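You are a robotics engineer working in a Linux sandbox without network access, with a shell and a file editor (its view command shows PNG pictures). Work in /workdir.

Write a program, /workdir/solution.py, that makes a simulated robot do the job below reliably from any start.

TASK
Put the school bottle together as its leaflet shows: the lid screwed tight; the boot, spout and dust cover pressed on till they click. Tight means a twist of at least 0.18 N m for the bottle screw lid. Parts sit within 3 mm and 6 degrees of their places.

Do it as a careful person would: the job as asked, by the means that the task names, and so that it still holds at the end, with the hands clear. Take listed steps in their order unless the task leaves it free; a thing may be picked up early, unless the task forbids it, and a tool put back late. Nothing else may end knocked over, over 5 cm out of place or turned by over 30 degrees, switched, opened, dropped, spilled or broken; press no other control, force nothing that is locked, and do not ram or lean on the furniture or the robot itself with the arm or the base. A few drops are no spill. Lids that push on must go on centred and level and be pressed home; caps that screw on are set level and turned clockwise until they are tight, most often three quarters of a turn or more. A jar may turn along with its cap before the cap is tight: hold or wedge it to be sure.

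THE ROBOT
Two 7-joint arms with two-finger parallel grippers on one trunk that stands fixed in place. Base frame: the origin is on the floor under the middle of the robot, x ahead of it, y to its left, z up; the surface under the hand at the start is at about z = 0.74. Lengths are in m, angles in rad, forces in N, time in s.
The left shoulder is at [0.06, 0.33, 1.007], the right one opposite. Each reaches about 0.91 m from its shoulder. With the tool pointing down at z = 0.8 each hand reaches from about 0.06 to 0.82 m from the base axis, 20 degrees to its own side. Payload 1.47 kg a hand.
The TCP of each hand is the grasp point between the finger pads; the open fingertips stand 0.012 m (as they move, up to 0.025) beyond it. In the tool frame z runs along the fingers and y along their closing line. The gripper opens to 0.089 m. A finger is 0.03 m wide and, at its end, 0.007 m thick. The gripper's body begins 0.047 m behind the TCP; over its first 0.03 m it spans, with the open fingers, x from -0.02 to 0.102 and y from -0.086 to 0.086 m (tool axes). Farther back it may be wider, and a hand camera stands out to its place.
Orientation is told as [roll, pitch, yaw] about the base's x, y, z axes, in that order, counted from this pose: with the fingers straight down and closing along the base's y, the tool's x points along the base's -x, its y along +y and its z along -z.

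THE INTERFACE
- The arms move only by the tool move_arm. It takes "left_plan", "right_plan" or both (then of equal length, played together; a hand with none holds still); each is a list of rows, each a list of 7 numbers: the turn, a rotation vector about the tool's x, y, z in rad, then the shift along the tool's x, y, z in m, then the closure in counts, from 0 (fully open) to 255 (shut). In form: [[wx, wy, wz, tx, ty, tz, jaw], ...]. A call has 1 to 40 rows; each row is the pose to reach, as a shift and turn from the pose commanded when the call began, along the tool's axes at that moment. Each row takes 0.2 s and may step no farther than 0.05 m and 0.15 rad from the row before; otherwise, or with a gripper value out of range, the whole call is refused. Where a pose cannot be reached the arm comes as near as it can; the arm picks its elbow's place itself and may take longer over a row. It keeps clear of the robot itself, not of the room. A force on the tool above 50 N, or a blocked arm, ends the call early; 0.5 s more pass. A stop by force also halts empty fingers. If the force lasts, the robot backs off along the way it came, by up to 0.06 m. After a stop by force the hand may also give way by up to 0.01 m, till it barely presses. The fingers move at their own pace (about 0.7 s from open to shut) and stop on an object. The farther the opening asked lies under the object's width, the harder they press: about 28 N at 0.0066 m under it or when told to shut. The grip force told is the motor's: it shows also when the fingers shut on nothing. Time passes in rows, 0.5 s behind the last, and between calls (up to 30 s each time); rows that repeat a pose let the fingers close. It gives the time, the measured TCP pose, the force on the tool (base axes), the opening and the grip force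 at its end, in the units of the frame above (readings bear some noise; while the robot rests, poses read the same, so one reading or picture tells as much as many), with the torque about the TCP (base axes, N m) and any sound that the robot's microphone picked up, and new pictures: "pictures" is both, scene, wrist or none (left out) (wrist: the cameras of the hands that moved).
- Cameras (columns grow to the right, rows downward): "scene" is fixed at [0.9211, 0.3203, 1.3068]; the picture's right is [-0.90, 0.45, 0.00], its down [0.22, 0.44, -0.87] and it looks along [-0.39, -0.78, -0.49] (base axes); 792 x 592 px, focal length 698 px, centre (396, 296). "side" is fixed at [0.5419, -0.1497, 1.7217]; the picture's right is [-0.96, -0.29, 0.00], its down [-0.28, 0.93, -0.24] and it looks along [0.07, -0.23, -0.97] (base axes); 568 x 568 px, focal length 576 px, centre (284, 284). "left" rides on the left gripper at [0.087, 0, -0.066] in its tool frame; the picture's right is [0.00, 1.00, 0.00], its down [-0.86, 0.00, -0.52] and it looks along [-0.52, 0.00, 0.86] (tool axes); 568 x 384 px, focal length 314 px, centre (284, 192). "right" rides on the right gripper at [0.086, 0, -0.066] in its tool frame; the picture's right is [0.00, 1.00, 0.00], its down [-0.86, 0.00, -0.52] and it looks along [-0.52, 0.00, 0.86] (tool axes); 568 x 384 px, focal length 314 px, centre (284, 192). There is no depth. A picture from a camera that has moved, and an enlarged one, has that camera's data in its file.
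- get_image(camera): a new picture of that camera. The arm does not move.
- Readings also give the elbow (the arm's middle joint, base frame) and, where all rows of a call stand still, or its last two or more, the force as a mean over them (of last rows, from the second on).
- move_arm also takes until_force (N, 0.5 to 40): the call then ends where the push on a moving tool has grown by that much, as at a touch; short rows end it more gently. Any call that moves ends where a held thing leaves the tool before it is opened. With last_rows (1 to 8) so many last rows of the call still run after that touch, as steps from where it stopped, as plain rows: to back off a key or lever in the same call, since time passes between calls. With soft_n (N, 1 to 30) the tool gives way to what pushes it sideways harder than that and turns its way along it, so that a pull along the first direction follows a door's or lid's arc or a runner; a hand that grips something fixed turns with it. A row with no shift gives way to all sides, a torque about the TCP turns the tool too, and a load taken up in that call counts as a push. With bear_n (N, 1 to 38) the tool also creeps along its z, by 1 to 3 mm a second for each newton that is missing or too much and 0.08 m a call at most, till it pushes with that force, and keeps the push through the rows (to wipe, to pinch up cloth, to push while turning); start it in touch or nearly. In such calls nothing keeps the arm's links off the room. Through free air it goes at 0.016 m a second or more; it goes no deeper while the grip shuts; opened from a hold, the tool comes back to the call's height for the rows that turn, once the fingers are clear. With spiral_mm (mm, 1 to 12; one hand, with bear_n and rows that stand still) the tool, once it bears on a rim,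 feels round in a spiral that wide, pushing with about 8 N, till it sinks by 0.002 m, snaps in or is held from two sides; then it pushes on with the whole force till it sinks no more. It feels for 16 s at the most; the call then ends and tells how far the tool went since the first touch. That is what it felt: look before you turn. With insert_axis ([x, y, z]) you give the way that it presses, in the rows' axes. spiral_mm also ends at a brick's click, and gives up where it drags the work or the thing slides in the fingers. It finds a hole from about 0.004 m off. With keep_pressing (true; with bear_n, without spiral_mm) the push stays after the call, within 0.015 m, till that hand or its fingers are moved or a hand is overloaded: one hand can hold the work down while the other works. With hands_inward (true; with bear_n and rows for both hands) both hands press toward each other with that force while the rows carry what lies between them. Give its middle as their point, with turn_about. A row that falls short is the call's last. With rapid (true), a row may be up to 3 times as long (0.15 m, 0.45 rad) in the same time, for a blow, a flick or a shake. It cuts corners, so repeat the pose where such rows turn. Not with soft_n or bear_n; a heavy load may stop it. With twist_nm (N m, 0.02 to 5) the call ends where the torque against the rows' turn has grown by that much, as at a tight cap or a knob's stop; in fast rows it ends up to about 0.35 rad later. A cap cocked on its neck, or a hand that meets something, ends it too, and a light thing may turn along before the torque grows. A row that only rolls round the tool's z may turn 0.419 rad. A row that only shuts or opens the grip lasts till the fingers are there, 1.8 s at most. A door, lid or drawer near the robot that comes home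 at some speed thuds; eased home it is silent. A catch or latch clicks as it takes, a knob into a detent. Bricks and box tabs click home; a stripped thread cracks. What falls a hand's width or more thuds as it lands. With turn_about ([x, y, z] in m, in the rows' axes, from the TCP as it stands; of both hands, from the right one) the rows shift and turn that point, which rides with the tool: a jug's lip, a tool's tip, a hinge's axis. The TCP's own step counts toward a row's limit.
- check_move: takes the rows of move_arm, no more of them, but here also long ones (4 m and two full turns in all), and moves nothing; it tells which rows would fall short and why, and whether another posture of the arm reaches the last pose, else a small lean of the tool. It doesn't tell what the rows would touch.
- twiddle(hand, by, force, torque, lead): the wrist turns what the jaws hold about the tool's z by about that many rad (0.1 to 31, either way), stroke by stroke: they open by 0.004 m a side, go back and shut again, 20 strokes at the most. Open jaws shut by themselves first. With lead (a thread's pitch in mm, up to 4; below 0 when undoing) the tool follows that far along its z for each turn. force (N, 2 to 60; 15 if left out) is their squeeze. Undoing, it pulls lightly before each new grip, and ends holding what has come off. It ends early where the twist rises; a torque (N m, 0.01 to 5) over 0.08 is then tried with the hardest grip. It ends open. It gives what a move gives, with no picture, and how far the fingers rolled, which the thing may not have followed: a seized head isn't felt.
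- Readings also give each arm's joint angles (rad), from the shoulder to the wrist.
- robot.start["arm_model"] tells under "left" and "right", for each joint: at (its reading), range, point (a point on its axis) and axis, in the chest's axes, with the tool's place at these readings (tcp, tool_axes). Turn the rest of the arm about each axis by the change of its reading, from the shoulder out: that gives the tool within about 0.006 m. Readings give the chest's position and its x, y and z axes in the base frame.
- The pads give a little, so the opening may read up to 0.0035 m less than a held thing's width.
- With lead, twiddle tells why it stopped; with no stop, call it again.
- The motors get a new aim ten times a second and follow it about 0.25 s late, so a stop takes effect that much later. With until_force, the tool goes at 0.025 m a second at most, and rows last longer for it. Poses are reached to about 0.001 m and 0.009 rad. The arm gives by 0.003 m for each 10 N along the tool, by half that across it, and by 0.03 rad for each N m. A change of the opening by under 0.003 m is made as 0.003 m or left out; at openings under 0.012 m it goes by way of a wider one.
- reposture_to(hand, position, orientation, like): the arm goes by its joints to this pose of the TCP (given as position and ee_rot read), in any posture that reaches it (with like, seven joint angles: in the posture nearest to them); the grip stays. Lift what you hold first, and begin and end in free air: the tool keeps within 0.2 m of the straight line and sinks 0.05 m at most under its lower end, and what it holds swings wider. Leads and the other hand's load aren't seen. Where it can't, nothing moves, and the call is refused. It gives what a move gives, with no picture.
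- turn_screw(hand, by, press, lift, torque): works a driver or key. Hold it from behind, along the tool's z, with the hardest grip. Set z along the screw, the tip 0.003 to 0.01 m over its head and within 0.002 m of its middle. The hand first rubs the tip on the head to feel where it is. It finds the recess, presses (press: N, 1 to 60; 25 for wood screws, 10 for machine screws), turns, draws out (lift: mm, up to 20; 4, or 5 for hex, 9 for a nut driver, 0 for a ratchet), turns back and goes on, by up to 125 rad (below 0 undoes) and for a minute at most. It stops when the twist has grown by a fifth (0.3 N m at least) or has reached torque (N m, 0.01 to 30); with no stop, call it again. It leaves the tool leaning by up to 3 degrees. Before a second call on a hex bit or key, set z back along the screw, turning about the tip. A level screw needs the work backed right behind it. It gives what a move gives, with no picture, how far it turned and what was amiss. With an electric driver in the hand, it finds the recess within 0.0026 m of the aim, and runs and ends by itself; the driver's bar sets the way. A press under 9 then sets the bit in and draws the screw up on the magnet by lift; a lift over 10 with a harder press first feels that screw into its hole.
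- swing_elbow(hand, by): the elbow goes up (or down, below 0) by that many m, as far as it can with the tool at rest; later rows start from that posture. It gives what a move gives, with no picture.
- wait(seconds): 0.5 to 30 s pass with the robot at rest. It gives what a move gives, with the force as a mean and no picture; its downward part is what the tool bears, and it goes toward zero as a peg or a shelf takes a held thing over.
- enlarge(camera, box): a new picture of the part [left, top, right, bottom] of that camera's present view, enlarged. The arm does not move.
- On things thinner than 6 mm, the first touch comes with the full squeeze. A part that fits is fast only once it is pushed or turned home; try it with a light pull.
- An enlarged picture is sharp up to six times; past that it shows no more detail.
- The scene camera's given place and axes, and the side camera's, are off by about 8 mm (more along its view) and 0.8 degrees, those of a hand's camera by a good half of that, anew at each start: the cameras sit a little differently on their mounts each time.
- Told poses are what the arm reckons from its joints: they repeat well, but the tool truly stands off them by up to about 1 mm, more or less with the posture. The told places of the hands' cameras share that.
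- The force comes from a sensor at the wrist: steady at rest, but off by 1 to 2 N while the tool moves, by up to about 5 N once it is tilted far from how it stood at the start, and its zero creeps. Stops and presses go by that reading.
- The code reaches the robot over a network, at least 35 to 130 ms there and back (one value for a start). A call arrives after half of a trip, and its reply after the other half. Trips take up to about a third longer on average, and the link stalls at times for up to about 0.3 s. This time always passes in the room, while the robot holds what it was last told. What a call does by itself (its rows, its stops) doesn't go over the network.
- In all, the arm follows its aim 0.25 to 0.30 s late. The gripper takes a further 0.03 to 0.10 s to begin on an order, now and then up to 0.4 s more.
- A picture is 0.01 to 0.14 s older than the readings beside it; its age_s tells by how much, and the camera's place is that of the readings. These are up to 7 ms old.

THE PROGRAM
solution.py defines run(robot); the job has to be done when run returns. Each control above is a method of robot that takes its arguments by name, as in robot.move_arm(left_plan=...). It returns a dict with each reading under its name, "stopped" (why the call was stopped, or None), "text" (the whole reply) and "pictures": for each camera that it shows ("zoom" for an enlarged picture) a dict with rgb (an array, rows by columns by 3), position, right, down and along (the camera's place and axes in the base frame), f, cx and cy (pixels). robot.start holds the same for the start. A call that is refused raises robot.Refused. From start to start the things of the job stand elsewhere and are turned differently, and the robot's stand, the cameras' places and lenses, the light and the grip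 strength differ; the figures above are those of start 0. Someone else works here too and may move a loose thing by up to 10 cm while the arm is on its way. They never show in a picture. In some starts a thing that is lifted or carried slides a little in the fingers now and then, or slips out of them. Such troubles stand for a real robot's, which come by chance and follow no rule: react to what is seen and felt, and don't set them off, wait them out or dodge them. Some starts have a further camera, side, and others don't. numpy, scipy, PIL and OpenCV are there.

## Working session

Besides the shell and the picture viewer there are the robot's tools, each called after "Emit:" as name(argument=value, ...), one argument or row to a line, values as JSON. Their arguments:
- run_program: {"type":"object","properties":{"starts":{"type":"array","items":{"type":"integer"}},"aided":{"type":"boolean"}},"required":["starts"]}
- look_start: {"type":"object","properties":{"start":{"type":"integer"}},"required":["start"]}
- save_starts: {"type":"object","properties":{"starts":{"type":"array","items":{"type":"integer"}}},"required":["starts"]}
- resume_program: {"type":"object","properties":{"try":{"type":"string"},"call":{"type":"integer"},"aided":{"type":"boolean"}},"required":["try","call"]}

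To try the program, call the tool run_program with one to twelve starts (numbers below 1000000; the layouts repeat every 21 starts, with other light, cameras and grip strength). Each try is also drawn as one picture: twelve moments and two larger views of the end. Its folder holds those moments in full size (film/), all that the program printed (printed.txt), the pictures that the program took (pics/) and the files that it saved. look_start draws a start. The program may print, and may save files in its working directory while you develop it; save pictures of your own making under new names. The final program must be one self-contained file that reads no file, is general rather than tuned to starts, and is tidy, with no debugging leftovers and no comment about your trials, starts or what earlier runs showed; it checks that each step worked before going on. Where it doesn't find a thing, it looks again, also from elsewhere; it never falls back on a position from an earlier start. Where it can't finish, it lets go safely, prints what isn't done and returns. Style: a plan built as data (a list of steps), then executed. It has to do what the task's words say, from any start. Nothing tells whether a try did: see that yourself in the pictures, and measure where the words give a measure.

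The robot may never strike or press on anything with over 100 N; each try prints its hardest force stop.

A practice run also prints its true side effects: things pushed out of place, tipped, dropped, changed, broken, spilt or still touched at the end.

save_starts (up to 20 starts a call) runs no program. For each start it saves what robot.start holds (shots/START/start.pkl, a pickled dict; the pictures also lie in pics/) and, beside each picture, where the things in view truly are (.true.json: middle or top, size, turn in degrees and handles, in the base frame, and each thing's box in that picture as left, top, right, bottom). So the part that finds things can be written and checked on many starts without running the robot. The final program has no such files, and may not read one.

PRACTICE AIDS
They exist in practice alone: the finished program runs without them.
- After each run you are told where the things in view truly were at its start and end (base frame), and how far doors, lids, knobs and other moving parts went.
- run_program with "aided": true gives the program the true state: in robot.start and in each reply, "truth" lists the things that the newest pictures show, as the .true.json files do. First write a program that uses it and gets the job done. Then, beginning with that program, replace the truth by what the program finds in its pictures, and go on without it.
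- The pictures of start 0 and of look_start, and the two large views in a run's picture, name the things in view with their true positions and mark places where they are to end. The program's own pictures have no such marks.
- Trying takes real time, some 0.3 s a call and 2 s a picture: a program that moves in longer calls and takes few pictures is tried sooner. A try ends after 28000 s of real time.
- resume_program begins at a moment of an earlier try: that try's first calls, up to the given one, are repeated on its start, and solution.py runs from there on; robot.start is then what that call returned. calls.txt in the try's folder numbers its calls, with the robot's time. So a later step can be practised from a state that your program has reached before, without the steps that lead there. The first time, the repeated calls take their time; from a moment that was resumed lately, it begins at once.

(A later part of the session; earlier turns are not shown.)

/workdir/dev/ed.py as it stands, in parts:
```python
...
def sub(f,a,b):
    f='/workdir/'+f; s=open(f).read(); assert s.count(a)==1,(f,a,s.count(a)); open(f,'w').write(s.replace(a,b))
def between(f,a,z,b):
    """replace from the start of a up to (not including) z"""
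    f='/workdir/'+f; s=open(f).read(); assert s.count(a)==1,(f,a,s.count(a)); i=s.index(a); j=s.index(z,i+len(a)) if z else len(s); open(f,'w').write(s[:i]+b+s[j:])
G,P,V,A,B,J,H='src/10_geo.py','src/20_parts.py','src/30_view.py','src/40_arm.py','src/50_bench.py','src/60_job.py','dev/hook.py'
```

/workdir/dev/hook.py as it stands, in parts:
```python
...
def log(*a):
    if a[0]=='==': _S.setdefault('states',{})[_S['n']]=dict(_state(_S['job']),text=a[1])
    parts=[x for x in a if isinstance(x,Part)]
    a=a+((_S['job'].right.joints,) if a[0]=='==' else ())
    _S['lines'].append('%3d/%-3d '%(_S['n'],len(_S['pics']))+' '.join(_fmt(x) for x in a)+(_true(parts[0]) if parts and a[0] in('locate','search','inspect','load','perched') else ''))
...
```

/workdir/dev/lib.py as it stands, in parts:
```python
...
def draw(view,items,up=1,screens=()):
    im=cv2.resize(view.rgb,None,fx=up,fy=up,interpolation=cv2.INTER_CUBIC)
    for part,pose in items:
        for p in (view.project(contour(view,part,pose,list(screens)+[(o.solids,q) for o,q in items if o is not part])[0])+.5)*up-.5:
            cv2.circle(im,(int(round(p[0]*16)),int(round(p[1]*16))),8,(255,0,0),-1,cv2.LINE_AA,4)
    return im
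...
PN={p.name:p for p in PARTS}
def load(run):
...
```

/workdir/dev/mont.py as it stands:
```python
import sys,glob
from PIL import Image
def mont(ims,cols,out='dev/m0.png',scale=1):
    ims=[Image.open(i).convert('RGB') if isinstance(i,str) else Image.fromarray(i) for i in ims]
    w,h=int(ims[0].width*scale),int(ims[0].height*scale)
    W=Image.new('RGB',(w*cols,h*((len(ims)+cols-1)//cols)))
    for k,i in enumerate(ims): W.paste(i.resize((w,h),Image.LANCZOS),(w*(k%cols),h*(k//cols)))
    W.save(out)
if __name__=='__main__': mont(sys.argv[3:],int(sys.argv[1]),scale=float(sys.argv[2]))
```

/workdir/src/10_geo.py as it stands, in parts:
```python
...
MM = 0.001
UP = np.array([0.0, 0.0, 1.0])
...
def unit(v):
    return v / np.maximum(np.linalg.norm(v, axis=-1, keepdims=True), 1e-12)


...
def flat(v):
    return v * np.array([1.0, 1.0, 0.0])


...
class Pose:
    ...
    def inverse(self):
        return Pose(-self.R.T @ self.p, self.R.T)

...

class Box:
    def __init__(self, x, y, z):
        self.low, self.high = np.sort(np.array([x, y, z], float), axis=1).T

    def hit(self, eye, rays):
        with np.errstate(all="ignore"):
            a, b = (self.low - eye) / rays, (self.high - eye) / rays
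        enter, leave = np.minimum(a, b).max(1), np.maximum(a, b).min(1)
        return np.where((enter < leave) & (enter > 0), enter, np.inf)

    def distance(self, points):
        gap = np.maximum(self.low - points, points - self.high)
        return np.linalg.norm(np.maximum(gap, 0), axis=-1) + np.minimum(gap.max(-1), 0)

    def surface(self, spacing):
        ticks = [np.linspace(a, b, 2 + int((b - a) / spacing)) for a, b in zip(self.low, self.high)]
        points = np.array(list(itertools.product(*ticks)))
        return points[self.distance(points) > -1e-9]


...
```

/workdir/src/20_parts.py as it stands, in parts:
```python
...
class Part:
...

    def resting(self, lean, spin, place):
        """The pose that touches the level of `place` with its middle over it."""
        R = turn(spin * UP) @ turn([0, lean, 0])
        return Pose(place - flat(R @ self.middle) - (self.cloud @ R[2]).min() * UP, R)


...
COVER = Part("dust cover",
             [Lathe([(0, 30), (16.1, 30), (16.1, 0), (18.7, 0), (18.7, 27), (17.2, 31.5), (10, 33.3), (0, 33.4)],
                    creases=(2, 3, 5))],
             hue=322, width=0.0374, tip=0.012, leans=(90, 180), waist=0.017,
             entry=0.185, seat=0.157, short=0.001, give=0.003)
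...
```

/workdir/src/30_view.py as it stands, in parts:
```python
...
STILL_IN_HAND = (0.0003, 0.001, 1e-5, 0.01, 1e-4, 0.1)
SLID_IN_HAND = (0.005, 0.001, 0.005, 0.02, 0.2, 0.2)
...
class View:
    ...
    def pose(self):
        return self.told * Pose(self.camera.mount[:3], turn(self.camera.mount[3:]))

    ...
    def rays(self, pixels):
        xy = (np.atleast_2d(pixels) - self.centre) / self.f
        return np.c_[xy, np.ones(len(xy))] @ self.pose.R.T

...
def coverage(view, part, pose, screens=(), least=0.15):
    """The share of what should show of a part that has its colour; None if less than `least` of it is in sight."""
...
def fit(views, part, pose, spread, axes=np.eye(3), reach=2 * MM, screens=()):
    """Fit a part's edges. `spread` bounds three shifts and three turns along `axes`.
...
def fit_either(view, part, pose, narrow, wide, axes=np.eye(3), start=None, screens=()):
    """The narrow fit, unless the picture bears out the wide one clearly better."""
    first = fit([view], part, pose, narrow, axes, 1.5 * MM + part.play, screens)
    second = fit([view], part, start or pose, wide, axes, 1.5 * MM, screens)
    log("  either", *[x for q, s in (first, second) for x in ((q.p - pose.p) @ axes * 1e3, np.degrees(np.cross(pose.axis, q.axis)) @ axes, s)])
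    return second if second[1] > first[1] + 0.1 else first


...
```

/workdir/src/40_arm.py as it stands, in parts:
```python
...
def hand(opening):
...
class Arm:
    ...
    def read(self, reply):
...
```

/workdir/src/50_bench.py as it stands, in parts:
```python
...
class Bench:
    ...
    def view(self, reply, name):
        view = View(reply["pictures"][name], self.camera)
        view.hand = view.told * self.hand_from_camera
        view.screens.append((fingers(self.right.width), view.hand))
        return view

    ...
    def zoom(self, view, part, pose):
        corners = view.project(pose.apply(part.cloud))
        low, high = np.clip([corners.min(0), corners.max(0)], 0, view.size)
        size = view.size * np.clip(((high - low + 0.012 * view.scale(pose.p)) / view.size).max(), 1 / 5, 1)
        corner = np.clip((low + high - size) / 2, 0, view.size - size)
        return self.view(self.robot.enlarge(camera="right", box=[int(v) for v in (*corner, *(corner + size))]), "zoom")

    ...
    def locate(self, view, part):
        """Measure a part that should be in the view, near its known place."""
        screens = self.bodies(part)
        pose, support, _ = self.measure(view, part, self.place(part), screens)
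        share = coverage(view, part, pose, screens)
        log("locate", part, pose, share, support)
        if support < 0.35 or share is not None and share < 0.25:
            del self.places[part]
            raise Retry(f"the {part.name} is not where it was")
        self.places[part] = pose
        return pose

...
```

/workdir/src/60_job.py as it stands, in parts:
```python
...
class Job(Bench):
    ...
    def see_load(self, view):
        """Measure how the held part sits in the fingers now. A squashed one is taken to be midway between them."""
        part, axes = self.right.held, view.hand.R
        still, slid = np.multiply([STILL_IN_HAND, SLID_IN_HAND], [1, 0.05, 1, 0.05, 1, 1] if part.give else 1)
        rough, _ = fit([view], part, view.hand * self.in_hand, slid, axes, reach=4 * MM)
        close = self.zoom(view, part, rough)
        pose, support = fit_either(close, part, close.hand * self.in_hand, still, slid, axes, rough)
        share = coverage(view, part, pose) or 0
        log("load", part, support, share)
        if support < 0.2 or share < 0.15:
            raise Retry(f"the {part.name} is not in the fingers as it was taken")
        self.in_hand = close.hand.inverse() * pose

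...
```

```bash
cd /workdir; cat dev/lib.py; cat dev/t6.py; grep -h -B1 -A4 "load dust cover" runs/041_start108/log.txt runs/041_start113/log.txt runs/041_start195/log.txt | cut -c1-220
```

```text
import glob,pickle,sys,time,json
sys.path.insert(0,'/workdir/dev')
from mont import mont
for _f in sorted(glob.glob('/workdir/src/*.py')): exec(compile(open(_f).read(),_f,'exec'))
np.set_printoptions(precision=2,suppress=True,linewidth=200)
TN={'bottle boot':BOOT,'school bottle':BOTTLE,'grip band':BAND,'carry loop':LOOP,'fruit basket insert':BASKET,'bottle screw lid':LID,'drinking spout':SPOUT,'dust cover':COVER}
def tposes(truth):
    P={}
    for t in truth:
        if t['name'] in TN:
            a=np.radians(t['yaw']); p=np.r_[t['centre'][:2],.74]
            if t['name']=='carry loop': p-=0.012*heading(a)
            P[TN[t['name']]]=Pose(p,turn(a*UP))
    return P
def draw(view,items,up=1,screens=()):
    im=cv2.resize(view.rgb,None,fx=up,fy=up,interpolation=cv2.INTER_CUBIC)
    for part,pose in items:
        for p in (view.project(contour(view,part,pose,list(screens)+[(o.solids,q) for o,q in items if o is not part])[0])+.5)*up-.5:
            cv2.circle(im,(int(round(p[0]*16)),int(round(p[1]*16))),8,(255,0,0),-1,cv2.LINE_AA,4)
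    return im
def fingers0(p,R,w=.0888):
    e=0.012+np.sqrt(0.055**2-(0.035465-(0.0889-w)/2)**2)-0.042039
    return [([Box((-.017,.017),(s*w/2,s*(w/2+.018)),(-.06,e+.001)) for s in(-1,1)],Pose(p,R))]
PN={p.name:p for p in PARTS}
def load(run):
    import os
    d=sorted(glob.glob('/workdir/runs/%s*'%run))[0]; out=[None]
    for e in pickle.load(open(d+'/pics.pkl','rb')):
        C=Camera(e['cam']); C.mount=e['mount']; C.cast=e['cast']
        v=View({**e['pic'],'rgb':cv2.imdecode(e['pic']['rgb'],1)},C); v.e=e; N=dict(PN); w=None
        for k,(n,p,R) in enumerate(e.get('work') or []): w=w.plus(N[n],Pose(p,R)) if k else N[n]
        if w: N[w.name]=w
        v.work=w; v.places={N[k]:Pose(*q) for k,q in e['places'].items()}
        if 'hand' in e:
            v.hand=v.told*Pose(*e['hfc']); v.screens=[(fingers(e['width']),v.hand)]
            if e['held']: v.places[PN[e['held'][0]]]=v.hand*Pose(*e['held'][1:])
        out.append(v)
    return out
def show(run,ks,cols=3,scale=1):
    V=load(run); mont([draw(V[k],list(V[k].places.items())) for k in ks],cols,scale=scale)
import glob,re,sys,numpy as np,collections
S=collections.defaultdict(list)
for f in sorted(sum((glob.glob('runs/%s*/log.txt'%r) for r in sys.argv[1:]),[])):
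    L=open(f).read().split('\n'); n=f[5:-8].replace('start','')
    for a,l in zip(['']+L,L):
        m=re.search(r' (load|locate|there|inspect) ([a-z ]+?) [\[\d]',l)
        if not m: continue
        x=re.findall(r'-?\d+\.?\d*',re.sub(r'T\[.*','',l[m.end()-1:])); x=[float(v) for v in x]
        if m[1]=='load':
            e=[float(v) for v in re.findall(r'-?\d+\.?\d*',a.split('either')[1])]
            if e[13]>e[6]+.1 or abs(e[0])>1.3 or e[6]<.45: print(n,m[2],a[10:])
            S['load sup',m[2]].append(x[0]); S['load share',m[2]].append(x[1])
        if m[1]=='locate' and len(x)>=5 and x[-1]>.1: S['loc sup',m[2]].append(x[-1]); S['loc share',m[2]].append(x[-2])
        if m[1]=='there': S['there',m[2]].append(x[0])
        if m[1]=='inspect': S['ins sup',m[2]].append(x[-2]); S['ins share',m[2]].append(x[-1])
last=None
for k in sorted(S):
    if k[0]!=last: print('\n'+k[0],end=': '); last=k[0]
    print(k[1],np.round(np.sort(S[k])[:3],2),end='; ')
470/106   either [-0.92 0.02 -0.00] [0.00 0.00 0.00] 0.45 [-6.7 0.0 3.7] [-0.12 -2.38 -0.00] 0.57
470/106 load dust cover 0.57 0.95
471/107 locate assembled bottle [607.1 -220.7 739.5] 0.73 0.72
476/107 lowered dust cover [0.6 -0.5 15.8] [0.10 0.00 0.30] 0.0376
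477/107   pushed [0.0 0.5 14.7] [-0.8 0.1 3.2]
478/107   pushed [-0.1 -0.1 10.4] [0.20 0.20 -0.40]
--
531/125   either [-0.85 -0.02 -0.00] [0.00 0.00 -0.00] 0.43 [-7.2 -0.0 4.4] [0.08 -2.40 0.00] 0.57
531/125 load dust cover 0.57 0.94
532/126 locate assembled bottle [570.4 -309.9 739.5] 0.71 0.87
537/126 lowered dust cover [0.37 0.51 -0.84] [-0.60 0.20 1.30] 0.0368
540/127 there assembled bottle 0.70
546/129   either [0.10 0.17 0.00] [-0.00 -0.00 0.00] 0.92 [0.40 0.31 0.62] [-0.14 0.10 0.00] 0.93
--
445/99    either [-0.18 0.00 -0.00] [0.00 -0.00 -0.00] 0.14 [-1.9 -0.3 -4.1] [1.1 -18.5 -0.1] 0.31
445/99  load dust cover 0.31 0.72
446/100 locate assembled bottle [410.0 -409.1 739.7] 0.54 0.74
451/100 lowered dust cover [-1.2 1.7 23.7] [0.10 -0.70 1.60] 0.0364
452/100   pushed [-0.4 -0.7 23.3] [-0.9 -0.7 4.1]
453/100   pushed [0.5 -0.2 22.7] [-2.3 -1.0 10.2]
--
464/102   either [1.79 1.48 0.00] [-4.9 0.4 -1.7] 0.23 [-6.0 0.2 12.4] [-0.27 -0.79 -0.11] 0.95
464/102 load dust cover 0.95 0.79
465/103 locate assembled bottle [409.0 -409.6 739.7] 0.64 0.65
470/103 lowered dust cover [-0.03 -0.16 1.49] [-0.10 0.00 1.20] 0.0369
473/104 there assembled bottle 0.42
480/106   either [-0.08 -0.08 0.00] [-0.00 -0.00 0.00] 0.99 [-0.10 0.04 0.39] [-0.32 0.00 0.00] 0.99
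```

```bash
cd /workdir/dev; cat mont.py; cat > t7.py <<'F'
from lib import *
ims=[]
for run,k in (('041_start108',106),('041_start113',125),('041_start195',99),('041_start195',102)):
    V=load(run); v=V[k]
    ims.append(v.rgb.copy()); ims.append(draw(v,[(COVER,v.places[COVER])]))
mont(ims,2)
F
python t7.py
```

```text
import sys,glob
from PIL import Image
def mont(ims,cols,out='dev/m0.png',scale=1):
    ims=[Image.open(i).convert('RGB') if isinstance(i,str) else Image.fromarray(i) for i in ims]
    w,h=int(ims[0].width*scale),int(ims[0].height*scale)
    W=Image.new('RGB',(w*cols,h*((len(ims)+cols-1)//cols)))
    for k,i in enumerate(ims): W.paste(i.resize((w,h),Image.LANCZOS),(w*(k%cols),h*(k//cols)))
    W.save(out)
if __name__=='__main__': mont(sys.argv[3:],int(sys.argv[1]),scale=float(sys.argv[2]))Traceback (most recent call last):
  File "/workdir/dev/t7.py", line 6, in <module>
    mont(ims,2)
    ~~~~^^^^^^^
  File "/workdir/dev/mont.py", line 8, in mont
    W.save(out)
    ~~~~~~^^^^^
    fp = builtins.open(filename, "w+b")
FileNotFoundError: [Errno 2] No such file or directory: 'dev/m0.png'
```

View /workdir/dev/m0.png

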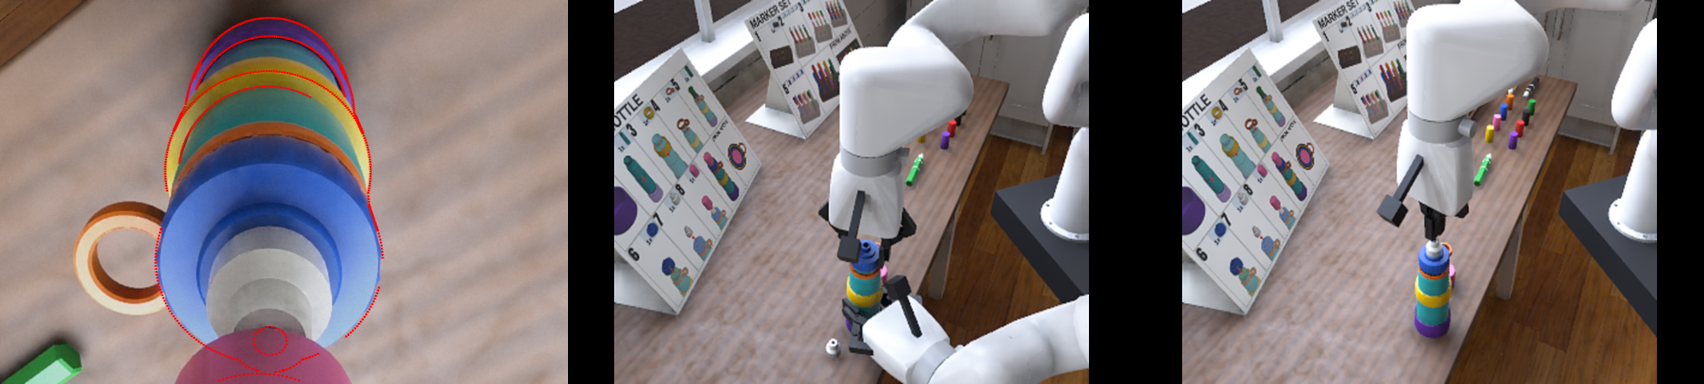

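```bash
cd /workdir; python dev/t7.py
```

```text
(no output)
```

View /workdir/dev/m0.png

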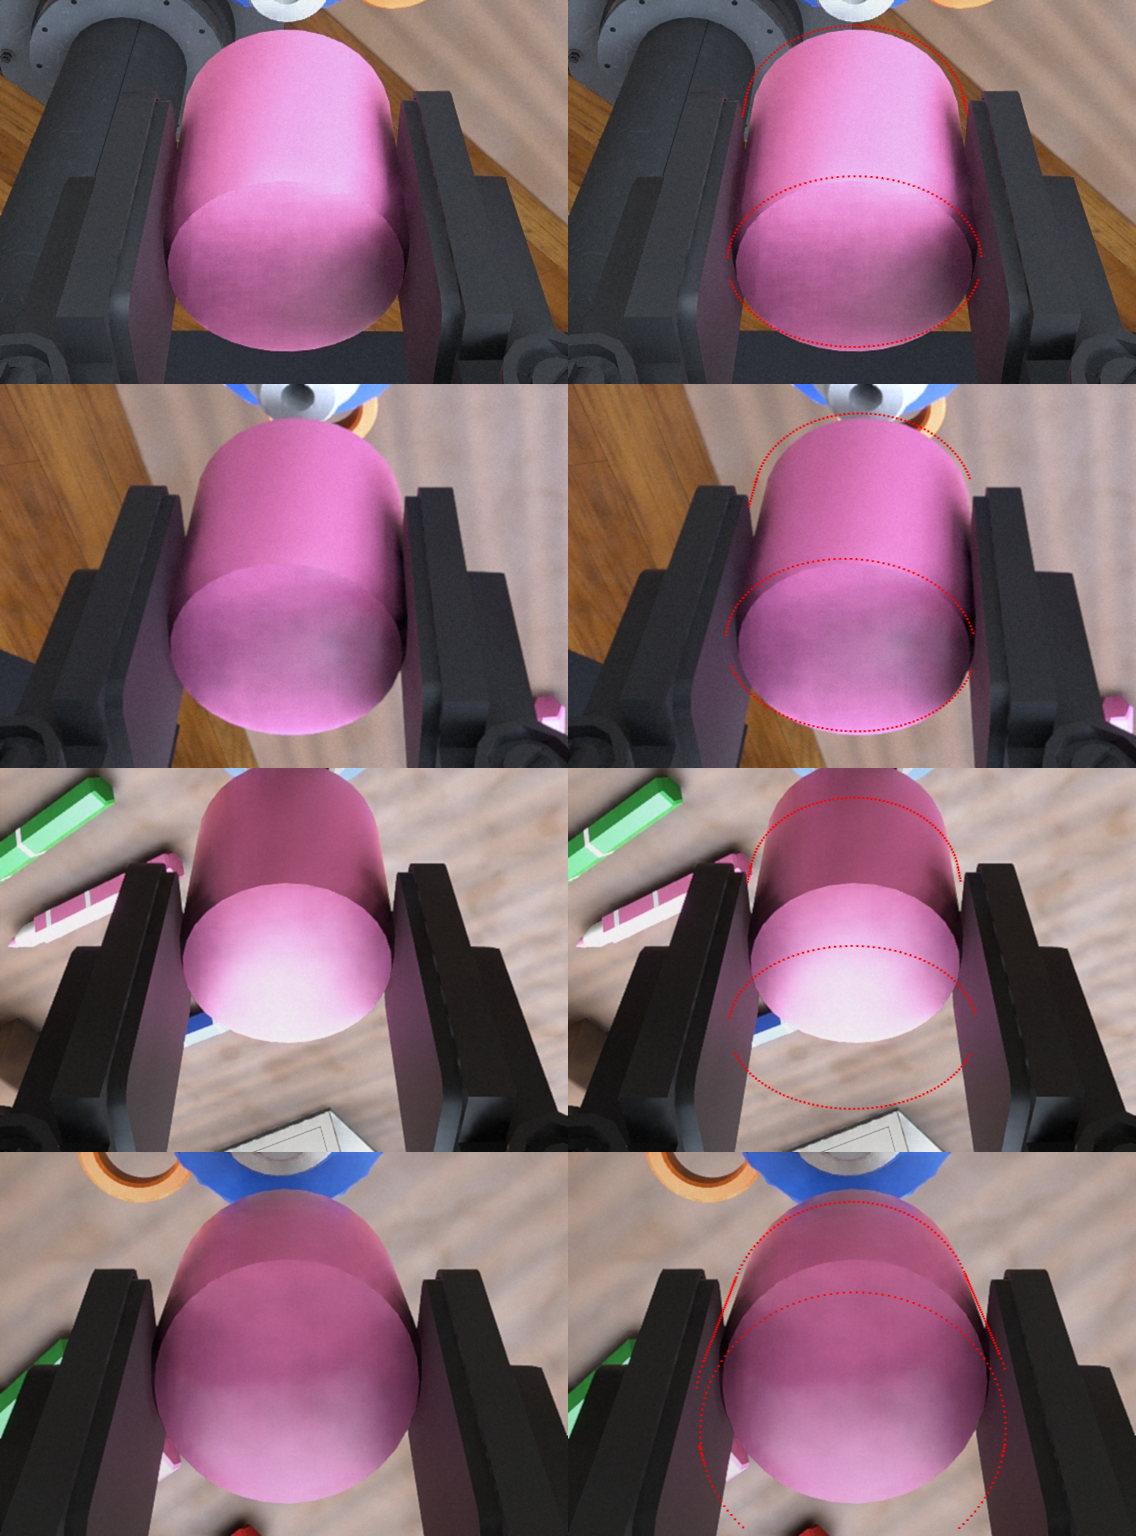

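```bash
cd /workdir; for f in runs/033* runs/041*; do echo $(basename $f) $(grep -h -E "closed dust cover|lowered dust cover" $f/log.txt | sed -E 's/^ *[0-9]+\/[0-9]+ +//; s/dust cover//' | cut -c1-60); done; grep -h "closed boot" runs/041*/log.txt | cut -c1-50
```

```text
033_start11 closed 0.0339 23.70 [0.90 1.00 1.70] [-0.08 0.83 0.18 1.40 lowered [0.41 0.45 0.70] [0.10 0.70 0.20] 0.0369
033_start12 closed 0.0348 24.50 [-0.20 0.30 1.50] [-0.47 0.29 0.42 2.32 lowered [-0.09 0.45 1.69] [-0.30 0.10 1.00] 0.0367
033_start13 closed 0.0348 25.00 [-0.40 -0.50 -0.10] [-0.16 0.40 0.36 2. lowered [-0.10 -0.02 1.30] [-0.80 -0.30 -0.20] 0.0372
033_start14 closed 0.0347 24.70 [0.90 -0.60 0.60] [-2.38 -0.36 2.27 2.3 lowered [0.29 -0.24 1.70] [1.30 0.20 0.60] 0.0371
033_start15 closed 0.0345 23.40 [-0.10 -0.50 0.50] [-0.55 0.99 0.88 1.4 lowered [-0.64 0.09 0.67] [-0.20 -0.50 -0.20] 0.0369
033_start16 closed 0.0353 24.80 [0.10 0.60 0.90] [-0.68 0.61 0.73 2.00 lowered [-0.31 -0.39 0.96] [0.10 0.30 0.50] 0.0371
033_start17 closed 0.0350 23.30 [-0.20 0.30 0.50] [-0.71 1.09 1.07 1.50 lowered [0.24 0.74 1.97] [-0.30 0.20 0.30] 0.0372
033_start18 closed 0.0344 22.90 [-0.60 1.00 0.40] [-0.62 1.04 0.97 1.48 lowered [0.71 -0.09 2.20] [-0.70 1.30 0.30] 0.0374
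041_start108 closed 0.0348 24.60 [0.30 0.20 0.80] [-2.13 -0.48 2.18 2.29 lowered [0.6 -0.5 15.8] [0.10 0.00 0.30] 0.0376
041_start113 closed 0.0344 23.00 [-0.30 0.00 1.00] [-0.54 1.06 0.86 1.32 lowered [0.37 0.51 -0.84] [-0.60 0.20 1.30] 0.0368
041_start120 closed 0.0347 25.70 [0.10 0.90 0.30] [-2.49 -1.32 2.05 0.94 lowered [0.31 0.05 1.26] [-0.10 0.90 0.60] 0.0367
041_start134 closed 0.0344 23.80 [0.10 -0.70 1.00] [-0.47 0.99 0.72 1.33 lowered [-0.08 -0.09 2.32] [0.00 -0.60 0.60] 0.0372
041_start150 closed 0.0343 23.80 [0.20 -0.20 0.70] [-1.08 0.62 1.12 2.27 lowered [-0.83 -0.13 0.34] [0.00 -0.40 0.40] 0.0365
041_start161 closed 0.0348 24.50 [-0.10 -0.40 0.80] [-2.12 -0.55 2.17 2. lowered [0.09 0.43 1.40] [-0.20 0.10 0.70] 0.0376
041_start164
041_start170 closed 0.0348 25.00 [-0.30 -1.30 0.60] [-0.42 0.45 0.51 2.1 lowered [0.20 0.59 1.29] [-0.80 -1.50 0.40] 0.0372
041_start172 closed 0.0352 25.30 [0.20 0.40 0.30] [-0.16 0.48 0.29 2.01 lowered [0.41 -0.16 1.60] [0.30 -0.30 0.60] 0.0376
041_start185 closed 0.0343 24.50 [0.20 -0.10 0.00] [-0.68 1.06 1.02 1.50 lowered [0.32 0.04 0.29] [0.20 -0.20 0.10] 0.0367
041_start19 closed 0.0345 23.30 [0.10 0.50 0.50] [-1.32 1.02 1.34 2.19 lowered [0.32 -0.04 1.93] [-0.30 0.50 0.30] 0.0372
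041_start195 closed 0.0343 24.00 [0.20 0.30 0.60] [-0.97 1.11 1.27 1.85 lowered [-1.2 1.7 23.7] [0.10 -0.70 1.60] 0.0364 lowered [-0.03 -0.16 1.49] [-0.10 0.00 1.20] 0.0369
 31/8   closed boot 0.0484 12.70 [0.0 0.1 3.1] [-0
 68/19  closed boot 0.0484 12.70 [0.1 0.0 3.8] [-0
 49/13  closed boot 0.0480 10.90 [-0.90 0.20 2.80]
 34/8   closed boot 0.0487 12.30 [-1.3 0.2 4.5] [-
 34/8   closed boot 0.0481 10.10 [0.30 -0.20 2.80]
 34/8   closed boot 0.0481 10.80 [-0.4 -0.3 3.3] [
 32/8   closed boot 0.0481 9.60 [1.80 -0.50 2.30] 
 31/8   closed boot 0.0484 11.60 [-0.70 -0.50 2.50
 35/8   closed boot 0.0480 11.20 [-0.10 -0.40 3.00
 32/8   closed boot 0.0480 10.70 [-1.1 0.5 3.3] [-
 66/19  closed boot 0.0472 13.00 [-0.2 0.0 3.1] [-
 36/8   closed boot 0.0484 12.60 [0.0 0.0 3.3] [-2
```

```bash
cd /workdir; cat > dev/t7.py <<'F'
from lib import *
import re
class Sq:
    def __init__(s,solid,M): s.s,s.M,s.U=solid,M,np.linalg.inv(M)
    def hit(s,eye,rays): return s.s.hit(eye@s.U,rays@s.U)
    def lines(s,eye,sp):
        p,t,c=s.s.lines(eye@s.U,sp); return p@s.M,t@s.M,c
def sq(part,a,ry,rx=1):
    b=np.cross(UP,a); M=np.eye(3)+(ry-1)*np.outer(a,a)+(rx-1)*np.outer(b,b)
    q=copy.copy(part); q.solids=q.firm=[Sq(s,M) for s in part.solids]; return q
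ims=[]
for d in sorted(glob.glob('runs/033*')+glob.glob('runs/041*')):
    ks=[int(m) for m in re.findall(r'/(\d+) +load dust',open(d+'/log.txt').read())]
    if not ks: continue
    V=load(d[5:]+'/')  if 0 else load(d[5:])
    for k in ks:
        v=V[k]; pose=v.places[COVER]; axes=v.hand.R; a=unit(flat(pose.R.T@axes[:,1])); w=v.e['width']
        out=[]
        for dw,rx in ((0,1),(0,1.02),(0.0005,1),(0.0005,1.02)):
            q=sq(COVER,a,(w+dw)/COVER.width,rx)
            p1,s1=fit([v],q,pose,STILL_IN_HAND,axes,1.5*MM)
            r,_=fit([V[k-1]],q,pose,SLID_IN_HAND,axes,4*MM)
            p2,s2=fit([v],q,r,SLID_IN_HAND,axes,1.5*MM)
            out.append('%.2f/%.2f'%(s1,s2))
            if (dw,rx)==(0,1): o='%s %s | %s %s'%((p1.p-pose.p)@axes*1e3,np.degrees(np.cross(pose.axis,p1.axis))@axes,(p2.p-pose.p)@axes*1e3,np.degrees(np.cross(pose.axis,p2.axis))@axes)
        print(d[5:],'%.1f'%(w*1e3),*out,o)
F
python dev/t7.py
```

```text
033_start11 33.9 0.68/0.86 0.68/0.69 0.85/0.85 0.84/0.86 [-0.53 -0.45 -0.  ] [-0.05  0.01  0.  ] | [ 0.25 -0.62 -0.71] [-0.07  0.03  0.  ]
033_start12 34.8 0.84/0.83 0.79/0.81 0.83/0.83 0.66/0.83 [ 0.14 -0.37  0.  ] [ 0.06 -0.    0.  ] | [-0.04 -0.35  0.08] [ 0.   -0.32  0.  ]
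033_start13 34.8 0.89/0.89 0.88/0.89 0.88/0.88 0.72/0.89 [ 0.27  0.35 -0.  ] [ 0.06  0.   -0.  ] | [ 0.28  0.36 -0.07] [ 0.03 -0.18  0.  ]
033_start14 34.7 0.65/0.81 0.78/0.82 0.69/0.80 0.81/0.81 [-0.51 -0.14 -0.  ] [0.03 0.   0.  ] | [ 0.16 -0.35 -0.99] [ 0.13 -0.12  0.  ]
033_start15 34.5 0.87/0.87 0.74/0.87 0.76/0.87 0.71/0.87 [0.73 0.47 0.  ] [ 0.03 -0.    0.  ] | [0.49 0.47 0.25] [ 0.03 -0.15  0.  ]
033_start16 35.3 0.81/0.80 0.80/0.81 0.76/0.79 0.74/0.81 [ 0.26 -0.08 -0.  ] [-0.13 -0.   -0.  ] | [ 0.27 -0.09 -0.11] [-0.07 -0.39 -0.  ]
033_start17 35.0 0.69/0.81 0.64/0.82 0.59/0.81 0.58/0.81 [0.92 0.42 0.  ] [ 0.21  0.02 -0.  ] | [0.42 0.29 0.73] [ 0.23 -0.04 -0.  ]
033_start18 34.4 0.83/0.83 0.68/0.82 0.74/0.83 0.68/0.83 [-0.07  0.78  0.  ] [-0.14  0.01 -0.  ] | [-0.49  0.77  0.32] [-0.16 -0.19 -0.  ]
041_start108 34.8 0.79/0.78 0.78/0.79 0.89/0.89 0.88/0.89 [-0.85  0.08 -0.  ] [-0.22 -0.   -0.  ] | [-0.64  0.08 -0.32] [-0.22 -0.16 -0.  ]
041_start113 34.4 0.83/0.84 0.83/0.81 0.85/0.85 0.85/0.84 [-0.82  0.35 -0.  ] [ 0.12  0.   -0.  ] | [-0.5   0.44 -0.43] [ 0.15 -0.19  0.  ]
041_start120 34.3 0.67/0.78 0.63/0.70 0.86/0.86 0.78/0.82 [-0.91 -0.36 -0.  ] [-0.36  0.03 -0.03] | [ 0.11 -0.7  -1.02] [-0.33 -0.02 -0.03]
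041_start134 34.4 0.81/0.81 0.68/0.81 0.77/0.88 0.64/0.88 [0.1  0.06 0.  ] [ 0.08 -0.    0.  ] | [-0.46  0.05  0.42] [ 0.05 -0.26  0.  ]
041_start150 34.3 0.79/0.87 0.75/0.73 0.88/0.88 0.83/0.88 [-0.71  0.25 -0.  ] [ 0.02 -0.    0.  ] | [-0.23  0.29 -0.47] [ 0.22 -0.07  0.  ]
041_start161 34.8 0.90/0.90 0.79/0.90 0.75/0.89 0.68/0.90 [ 0.58 -1.    0.  ] [ 0.08 -0.01 -0.  ] | [ 0.21 -0.96  0.28] [ 0.03 -0.27 -0.  ]
041_start170 34.8 0.82/0.82 0.83/0.82 0.81/0.81 0.78/0.82 [ 0.27  0.69 -0.  ] [ 0.08  0.03 -0.  ] | [ 0.53  0.69 -0.47] [ 0.07 -0.29  0.  ]
041_start172 35.2 0.90/0.92 0.72/0.92 0.71/0.91 0.69/0.91 [0.04 0.79 0.  ] [ 0.04 -0.   -0.  ] | [-0.46  0.73  0.55] [ 0.02 -0.04 -0.  ]
041_start185 34.3 0.83/0.83 0.72/0.72 0.81/0.82 0.66/0.83 [0.43 0.55 0.  ] [-0.06 -0.01  0.  ] | [0.24 0.55 0.15] [-0.08 -0.08  0.  ]
041_start19 34.5 0.97/0.97 0.82/0.97 0.83/0.99 0.79/1.00 [ 0.8  -0.74  0.  ] [-0.05 -0.02 -0.01] | [ 0.43 -0.75  0.31] [-0.07 -0.2  -0.01]
041_start195 34.1 0.23/0.36 0.24/0.37 0.24/0.36 0.24/0.35 [ 0.35  0.4  -0.  ] [0.1  0.15 0.  ] | [ 5.31 -0.46 -6.93] [  1.25 -13.08  -0.04]
041_start195 36.9 0.27/0.95 0.28/0.87 0.26/0.95 0.25/0.95 [0.48 0.51 0.  ] [-5.88  0.62 -1.99] | [-5.51  0.25 11.93] [-0.29 -0.8  -0.12]
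```

```bash
cd /workdir/dev; cat ed.py; cat > e1.py <<'F'
from ed import *
sub(G,'''class Box:
''','''class Squashed:
    """A solid that is narrowed by a ratio along one direction."""

    def __init__(self, solid, direction, ratio):
        self.solid = solid
        self.narrow, self.widen = (np.eye(3) + (k - 1) * np.outer(direction, direction) for k in (ratio, 1 / ratio))

    def hit(self, eye, rays):
        return self.solid.hit(eye @ self.widen, rays @ self.widen)

    def lines(self, eye, spacing):
        points, tangents, creases = self.solid.lines(eye @ self.widen, spacing)
        return points @ self.narrow, tangents @ self.narrow, creases


class Box:
''')
sub(P,'''    def resting(self, lean, spin, place):
''','''    def gripped(self, across, opening):
        """The part as it looks between fingers that close along its direction `across`."""
        part = copy.copy(self)
        if self.give:
            part.solids = part.firm = [Squashed(solid, across, opening / self.width) for solid in self.solids]
        return part

    def resting(self, lean, spin, place):
''')
between(J,'''        """Measure how the held part sits in the fingers now.''','''        share = coverage(view, part, pose) or 0
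''','''        """Measure how the held part sits in the fingers now."""
        part, axes = self.right.held.gripped(self.in_hand.R[1], self.right.width), view.hand.R
        taken = view.hand * self.in_hand
        rough, _ = max((fit([view], part, taken + -sunk * UP, SLID_IN_HAND, axes, 4 * MM) for sunk in (0, 0.006, 0.012)),
                       key=lambda item: item[1])
        pose, support = fit_either(self.zoom(view, part, rough), part, taken, STILL_IN_HAND, SLID_IN_HAND, axes, rough)
''')
sub(J,"self.in_hand = close.hand.inverse() * pose","self.in_hand = view.hand.inverse() * pose")
F
python e1.py; cd ..; grep -n -A16 "def see_load" src/60_job.py
cat > dev/t7.py <<'F'
from lib import *
import re
log=lambda *a:None
for d in sorted(glob.glob('runs/033*')+glob.glob('runs/041*')):
    ks=re.findall(r'/(\d+) +load ([a-z ]+?) (\d\.\d+)',open(d+'/log.txt').read())
    V=load(d[5:]); out=[]
    for k,n,s0 in ks:
        k=int(k); v=V[k]; P=PN[n]; pose=v.places[P]; axes=v.hand.R; w=v.e['width']
        q=P.gripped((v.hand.inverse()*pose).R[1],w)
        t=time.time()
        fs=[fit([V[k-1]],q,pose+-s*UP,SLID_IN_HAND,axes,4*MM) for s in (0,.006,.012)]
        i=np.argmax([f[1] for f in fs]); r=fs[i][0]
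        p,s=fit_either(v,q,pose,STILL_IN_HAND,SLID_IN_HAND,axes,r)
        sh=(p.p-pose.p)@axes*1e3
        out.append('%s %s>%.2f'%(n.split()[-1][:4],s0[:4],s)+(' i%d'%i if i else '')+(' %s'%np.round(sh,1) if np.abs(sh).max()>1.3 else ''))
        if abs(v.hand.p-V[k-1].hand.p).max()>1e-4: print('hand differs')
    print(d[5:],'; '.join(out))
F
python dev/t7.py
```

```text
import re
def sub(f,a,b):
    f='/workdir/'+f; s=open(f).read(); assert s.count(a)==1,(f,a,s.count(a)); open(f,'w').write(s.replace(a,b))
def between(f,a,z,b):
    """replace from the start of a up to (not including) z"""
    f='/workdir/'+f; s=open(f).read(); assert s.count(a)==1,(f,a,s.count(a)); i=s.index(a); j=s.index(z,i+len(a)) if z else len(s); open(f,'w').write(s[:i]+b+s[j:])
G,P,V,A,B,J,H='src/10_geo.py','src/20_parts.py','src/30_view.py','src/40_arm.py','src/50_bench.py','src/60_job.py','dev/hook.py'
218:    def see_load(self, view):
219-        """Measure how the held part sits in the fingers now."""
220-        part, axes = self.right.held.gripped(self.in_hand.R[1], self.right.width), view.hand.R
221-        taken = view.hand * self.in_hand
222-        rough, _ = max((fit([view], part, taken + -sunk * UP, SLID_IN_HAND, axes, 4 * MM) for sunk in (0, 0.006, 0.012)),
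223-                       key=lambda item: item[1])
224-        pose, support = fit_either(self.zoom(view, part, rough), part, taken, STILL_IN_HAND, SLID_IN_HAND, axes, rough)
225-        share = coverage(view, part, pose) or 0
226-        log("load", part, support, share)
227-        if support < 0.2 or share < 0.15:
228-            raise Retry(f"the {part.name} is not in the fingers as it was taken")
229-        self.in_hand = view.hand.inverse() * pose
230-
231-    def release(self):
232-        arm, part = self.right, self.right.held
233-        self.places[part] = arm.pose * self.in_hand
234-        arm.grip(part.width + 0.012)Traceback (most recent call last):
  File "/workdir/dev/t7.py", line 13, in <module>
    p,s=fit_either(v,q,pose,STILL_IN_HAND,SLID_IN_HAND,axes,r)
        ~~~~~~~~~~^^^^^^^^^^^^^^^^^^^^^^^^^^^^^^^^^^^^^^^^^^^^
  File "/workdir/src/30_view.py", line 313, in fit_either
    log("  either", *[x for q, s in (first, second) for x in ((q.p - pose.p) @ axes * 1e3, np.degrees(np.cross(pose.axis, q.axis)) @ axes, s)])
    ^^^
NameError: name 'log' is not defined
```

```bash
cd /workdir; echo 'log=lambda *a:None' >> dev/lib.py; python dev/t7.py
```

```text
hand differs
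033_start11 bott 0.88>0.88; band 0.77>0.77 [ 1.7 -0.7 -0.8]; loop 0.88>0.88 i1; bask 0.96>0.96 i1; lid 0.89>0.89; spou 0.91>0.91; spou 0.85>0.85; spou 0.90>0.90; cove 0.59>0.85
hand differs
033_start12 bott 0.83>0.83 [-1.4 -0.3 -0. ]; band 0.72>0.72 i1 [-1.7 -0.2 -0. ]; loop 0.83>0.83 [-1.5 -0.3 -0. ]; bask 0.94>0.94 [-1.5 -0.3 -0. ]; lid 0.91>0.91 [-1.7 -0.3 -0. ]; spou 0.94>0.94 i1 [ 0.2 -0.3  3.7]; cove 0.45>0.84
033_start13 bott 0.93>0.93 i1; band 0.66>0.66 i1; loop 0.83>0.83 [-1.6  0.3 -0. ]; bask 0.87>0.87 [-1.5  1.1 -0. ]; lid 0.93>0.93 [-1.4  0.4 -0. ]; spou 0.94>0.94; cove 0.46>0.89
033_start14 bott 0.95>0.95 i1; band 0.78>0.79 [ 1.7 -0.3 -0.9]; loop 0.82>0.82; bask 0.96>0.96 i1; lid 0.83>0.83; spou 0.88>0.88; cove 0.42>0.81
033_start15 bott 0.57>0.57 i1 [1.  3.1 0. ]; band 0.74>0.75 i1 [ 1.3  0.5 -0.3]; loop 0.76>0.76 i1; bask 0.96>0.96 i1; lid 0.86>0.86; spou 0.96>0.96; cove 0.48>0.87
hand differs
033_start16 bott 0.84>0.85 i2; band 0.82>0.82 i2 [ 2.2 -0.1 -1. ]; loop 0.85>0.85; bask 0.99>0.99; lid 0.88>0.88; spou 0.91>0.91; cove 0.57>0.81 i1
hand differs
033_start17 bott 0.95>0.95; band 0.80>0.80 i1; loop 0.85>0.85 i1 [0.1 0.5 3.3]; bask 0.96>0.96 i1; lid 0.84>0.83 [ 1.   0.3 -4.4]; spou 0.95>0.95; cove 0.46>0.81 i1
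033_start18 bott 0.96>0.96 [-2.7  1.   2. ]; band 0.65>0.65 i1; loop 0.82>0.82 i1 [-1.3  0.9  1.1]; bask 0.96>0.96; lid 0.88>0.88; spou 0.91>0.91; cove 0.55>0.83 i1
hand differs
041_start108 bott 0.83>0.83; band 0.65>0.65 i1; loop 0.78>0.78; bask 0.91>0.91; lid 0.86>0.86; spou 0.96>0.96 [ 1.3  0.1 -1.2]; cove 0.57>0.79
041_start113 bott 0.90>0.90; band 0.86>0.86; loop 0.09>0.21 [ 7.1  2.4 -8.5]; loop 0.55>0.55 i1 [-1.4  0.4  0. ]; bask 0.97>0.97; lid 0.89>0.89; spou 0.89>0.89 i1; cove 0.57>0.83 i1
hand differs
041_start120 bott 0.88>0.88; band 0.79>0.79 i1 [ 1.3 -0.8 -0.7]; loop 0.82>0.82; bask 0.97>0.97; lid 0.94>0.94 i1; spou 0.94>0.94; cove 0.59>0.78 i1
hand differs
041_start134 bott 0.90>0.92; band 0.68>0.67 i1; loop 0.81>0.81; bask 0.99>0.99; lid 0.85>0.85; spou 0.96>0.96; cove 0.43>0.81
hand differs
041_start150 bott 0.87>0.87 i1; band 0.75>0.75 i1; loop 0.80>0.80 i1; bask 0.90>0.90; lid 0.87>0.87 i1; spou 0.92>0.92; cove 0.53>0.79
hand differs
041_start161 bott 0.94>0.94 i1 [-0.4 -1.8 -0. ]; band 0.61>0.61; loop 0.82>0.82; bask 0.95>0.95 [ 0.3 -1.6 -0. ]; lid 0.93>0.93 i1; spou 0.84>0.84; spou 0.93>0.93 [ 1.7 -0.2 -3.8]; cove 0.51>0.90 i1
041_start164 bott 0.97>0.97
hand differs
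041_start170 bott 0.95>0.95; band 0.70>0.70; loop 0.81>0.81; bask 0.97>0.97; lid 0.88>0.88; spou 0.89>0.89; cove 0.55>0.82
041_start172 bott 0.95>0.95 i1; band 0.65>0.65; loop 0.77>0.77; bask 0.91>0.91; lid 0.87>0.87; spou 0.93>0.93 [ 0.3  0.8 -2.8]; spou 0.89>0.89 [ 0.2  0.1 -3.3]; spou 0.87>0.87; spou 0.82>0.82; cove 0.57>0.90
041_start185 bott 0.94>0.94 [-1.8  0.5  3.4]; band 0.65>0.65 i2; loop 0.75>0.75; bask 0.96>0.96 i1; lid 0.88>0.88 i1; spou 0.94>0.94; cove 0.52>0.83
hand differs
041_start19 bott 0.88>0.88 i1; band 0.68>0.68; loop 0.82>0.82; bask 0.95>0.95; lid 0.88>0.88; spou 0.92>0.93 i1; cove 0.50>0.97 i1
041_start195 bott 0.95>0.95 [-0.   1.5 -0. ]; band 0.75>0.75 [ 1.7  0.3 -1.1]; loop 0.82>0.82 i1; bask 0.96>0.96 i1; lid 0.88>0.88; spou 0.96>0.96; cove 0.31>0.98 i2 [ 0.8  0.3 10.9]; cove 0.95>0.95 i1 [-5.5  0.2 11.9]
```

```bash
cd /workdir; for f in runs/02[5-9]*/log.txt runs/03*/log.txt runs/04*/log.txt; do grep -B1 "RETRY.*not where" $f | grep locate | sed "s|^|$(echo $f | cut -c6-17) |" | cut -c1-130; done; echo; grep -h "locate boot" runs/033*/log.txt runs/041*/log.txt | awk '{print $(NF-1), $NF}' | sort -k2 -n | awk '$2>0' | head -12
```

```text
025_start2/l  80/21  locate boot [595.8 -211.8 739.4] 0.0000 0.0004 T[682 -237 740] tilt 0
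025_start3/l 205/53  locate assembled bottle [584.5 -232.7 739.5] 0.0110 0.0758 T[561 -242 760] tilt 0
028_start6/l 317/71  locate spout [570.3 -262.6 739.4] 0.66 0.23 T[567 -256 740] tilt 0
028_start6/l 343/79  locate spout [554.0 -273.7 739.4] 0.42 0.11 T[567 -256 740] tilt 0
028_start6/l 365/85  locate spout [570.4 -262.6 739.4] 0.66 0.23 T[567 -256 740] tilt 0
032_start9/l  31/8   locate boot [668.4 -439.2 740.0] 0.99 0.30 T[662 -440 740] tilt 0
032_start9/l 344/89  locate carry loop [534.7 -381.5 740.0] 0.24 0.14 T[500 -397 740] tilt 0
033_start15/ 243/61  locate fruit basket [788.5 -382.5 738.8] 0.0000 0.0034
034_start8/l 365/92  locate spout [466.8 -535.3 739.6] 0.0576 0.0360 T[429 -487 740] tilt 0

0.89 0.35
0.93 0.36
1.00 0.36
1.00 0.39
0.93 0.40
1.00 0.41
0.93 0.42
1.00 0.43
0.99 0.44
1.00 0.44
0.94 0.45
1.00 0.47
```

```bash
cd /workdir/dev; cat > e1.py <<'F'
from ed import *
sub(B,'''        if support < 0.35 or share is not None and share < 0.25:
''','''        if support < 0.35 if share is None else share < 0.25 or support + share / 4 < 0.45:
''')
sub(J,"if support < 0.2 or share < 0.15:","if support < 0.3 or share < 0.15:")
F
python e1.py; cd ..; ls -d runs/*start0; cat runs/035_start0/log.txt | cut -c1-170 | head -70
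```

```text
runs/012_start0
runs/013_start0
runs/035_start0
  0/0   == find the parts and a clear spot [-1.05 -0.65 0.44 2.37 0.26 1.38 2.40]
 15/4   mount [-0.5 -2.8 -5.7 -3.4 1.8 -2.4] 1
 15/4   search boot None 0.0000 T[628 -436 740] tilt 0
 15/4   search bottle [838.5 -215.6 740.0] 0.48 T[835 -219 740] tilt 0
 15/4   search grip band [660.1 -563.9 740.0] 0.44 T[656 -562 740] tilt 0
 15/4   search carry loop [26.1 299.4 740.0] 0.27 T[462 -366 740] tilt 0
 15/4   search fruit basket None 0.0000 T[731 -411 740] tilt 0
 15/4   search lid [682.1 344.4 767.4] lean 142.0 0.39 T[542 -491 740] tilt 0
 15/4   search dust cover [623.6 -438.3 758.7] lean 90.0 0.25 T[677 -321 740] tilt 0
 15/4   search spout [462.0 163.2 740.0] 0.41 T[631 -238 740] tilt 0
 23/6   search boot None 0.0000 T[628 -436 740] tilt 0
 23/6   search bottle [839.5 -216.7 740.0] 0.44 T[835 -219 740] tilt 0
 23/6   search grip band [660.0 -563.9 740.0] 0.45 T[656 -562 740] tilt 0
 23/6   search carry loop [26.1 299.4 740.0] 0.27 T[462 -366 740] tilt 0
 23/6   search fruit basket None 0.0000 T[731 -411 740] tilt 0
 23/6   search lid [558.7 308.9 767.4] lean 142.0 0.45 T[542 -491 740] tilt 0
 23/6   search dust cover [623.4 -438.2 758.7] lean 90.0 0.25 T[677 -321 740] tilt 0
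 23/6   search spout [492.8 227.1 740.0] 0.45 T[631 -238 740] tilt 0
 30/8   search boot None 0.0000 T[628 -436 740] tilt 0
 30/8   search bottle [839.5 -216.7 740.0] 0.44 T[835 -219 740] tilt 0
 30/8   search grip band [659.7 -563.4 740.0] 0.44 T[656 -562 740] tilt 0
 30/8   search carry loop [26.1 299.4 740.0] 0.27 T[462 -366 740] tilt 0
 30/8   search fruit basket None 0.0000 T[731 -411 740] tilt 0
 30/8   search lid [558.7 308.9 767.4] lean 142.0 0.45 T[542 -491 740] tilt 0
 30/8   search dust cover [178.5 -634.6 758.7] lean 90.0 0.30 T[677 -321 740] tilt 0
 30/8   search spout [492.8 227.1 740.0] 0.45 T[631 -238 740] tilt 0
 30/8   == feel the height of the table [-1.35 0.30 0.94 1.52 -0.25 1.44 1.16]
 30/8   spot [0.57 -0.31 0.74] 0.17
 34/8   table -0.0003
 35/8   == stand the boot on the clear spot [-0.74 0.47 0.83 2.04 -0.48 0.83 2.74]
 35/8   spot [0.57 -0.31 0.74] 0.17
 35/8   RETRY the boot has not been found
 49/12  search boot None 0.0000 T[628 -436 740] tilt 0
 49/12  search bottle [838.5 -215.7 739.7] 0.50 T[835 -219 740] tilt 0
 49/12  search grip band [660.0 -564.0 739.7] 0.43 T[656 -562 740] tilt 0
 49/12  search carry loop [19.9 299.8 739.7] 0.26 T[462 -366 740] tilt 0
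 49/12  search fruit basket None 0.0000 T[731 -411 740] tilt 0
 49/12  search lid [682.0 338.9 767.1] lean 142.0 0.38 T[542 -491 740] tilt 0
 49/12  search dust cover [638.5 -431.1 739.7] 0.26 T[677 -321 740] tilt 0
 49/12  search spout [534.2 -497.4 739.7] 0.27 T[631 -238 740] tilt 0
 56/14  search boot None 0.0000 T[628 -436 740] tilt 0
 56/14  search grip band [659.9 -563.9 739.7] 0.45 T[656 -562 740] tilt 0
 56/14  search carry loop [19.9 299.8 739.7] 0.26 T[462 -366 740] tilt 0
 56/14  search fruit basket None 0.0000 T[731 -411 740] tilt 0
 56/14  search lid [548.8 312.2 767.1] lean 142.0 0.49 T[542 -491 740] tilt 0
 56/14  search dust cover [633.5 -427.7 739.7] 0.25 T[677 -321 740] tilt 0
 56/14  search spout [492.1 228.3 739.7] 0.46 T[631 -238 740] tilt 0
 63/16  search boot None 0.0000 T[628 -436 740] tilt 0
 63/16  search grip band [659.9 -563.5 739.7] 0.43 T[656 -562 740] tilt 0
 63/16  search carry loop [19.9 299.8 739.7] 0.26 T[462 -366 740] tilt 0
 63/16  search fruit basket [733.2 -411.9 739.7] 0.27 T[731 -411 740] tilt 0
 63/16  search lid [548.8 312.2 767.1] lean 142.0 0.49 T[542 -491 740] tilt 0
 63/16  search dust cover [620.6 -437.2 739.7] 0.26 T[677 -321 740] tilt 0
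 63/16  search spout [492.1 228.3 739.7] 0.46 T[631 -238 740] tilt 0
 63/16  spot [0.57 -0.31 0.74] 0.17
 63/16  RETRY the boot has not been found
 77/20  search boot None 0.0000 T[628 -436 740] tilt 0
 77/20  search bottle [838.5 -215.7 739.7] 0.43 T[835 -219 740] tilt 0
 77/20  search grip band [660.1 -564.3 739.7] 0.43 T[656 -562 740] tilt 0
 77/20  search carry loop [-114.2 -8.1 739.7] 0.35 T[462 -366 740] tilt 0
 77/20  search fruit basket None 0.0000 T[731 -411 740] tilt 0
 77/20  search lid [644.1 331.7 767.1] lean 142.0 0.43 T[542 -491 740] tilt 0
 77/20  search dust cover [654.5 -434.0 758.4] lean 90.0 0.25 T[677 -321 740] tilt 0
 77/20  search spout [460.0 166.5 739.7] 0.41 T[631 -238 740] tilt 0
 84/22  search boot None 0.0000 T[628 -436 740] tilt 0
 84/22  search bottle [839.5 -217.0 739.7] 0.43 T[835 -219 740] tilt 0
 84/22  search grip band [660.1 -564.2 739.7] 0.44 T[656 -562 740] tilt 0
 84/22  search carry loop [-114.2 -8.1 739.7] 0.35 T[462 -366 740] tilt 0
 84/22  search fruit basket None 0.0000 T[731 -411 740] tilt 0
 84/22  search lid [545.9 309.8 767.1] lean 142.0 0.49 T[542 -491 740] tilt 0
```

```bash
cd /workdir; cat > dev/t8.py <<'F'
from lib import *
V=load('035_start0')
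ims=[V[k].rgb for k in (1,2,3,4,7,8)]
ims+=[cv2.imread('start0/pics/000_%s.png'%c)[...,::-1].copy() for c in ('left','scene','side')]
mont(ims,3)
F
python dev/t8.py
```

```text
(no output)
```

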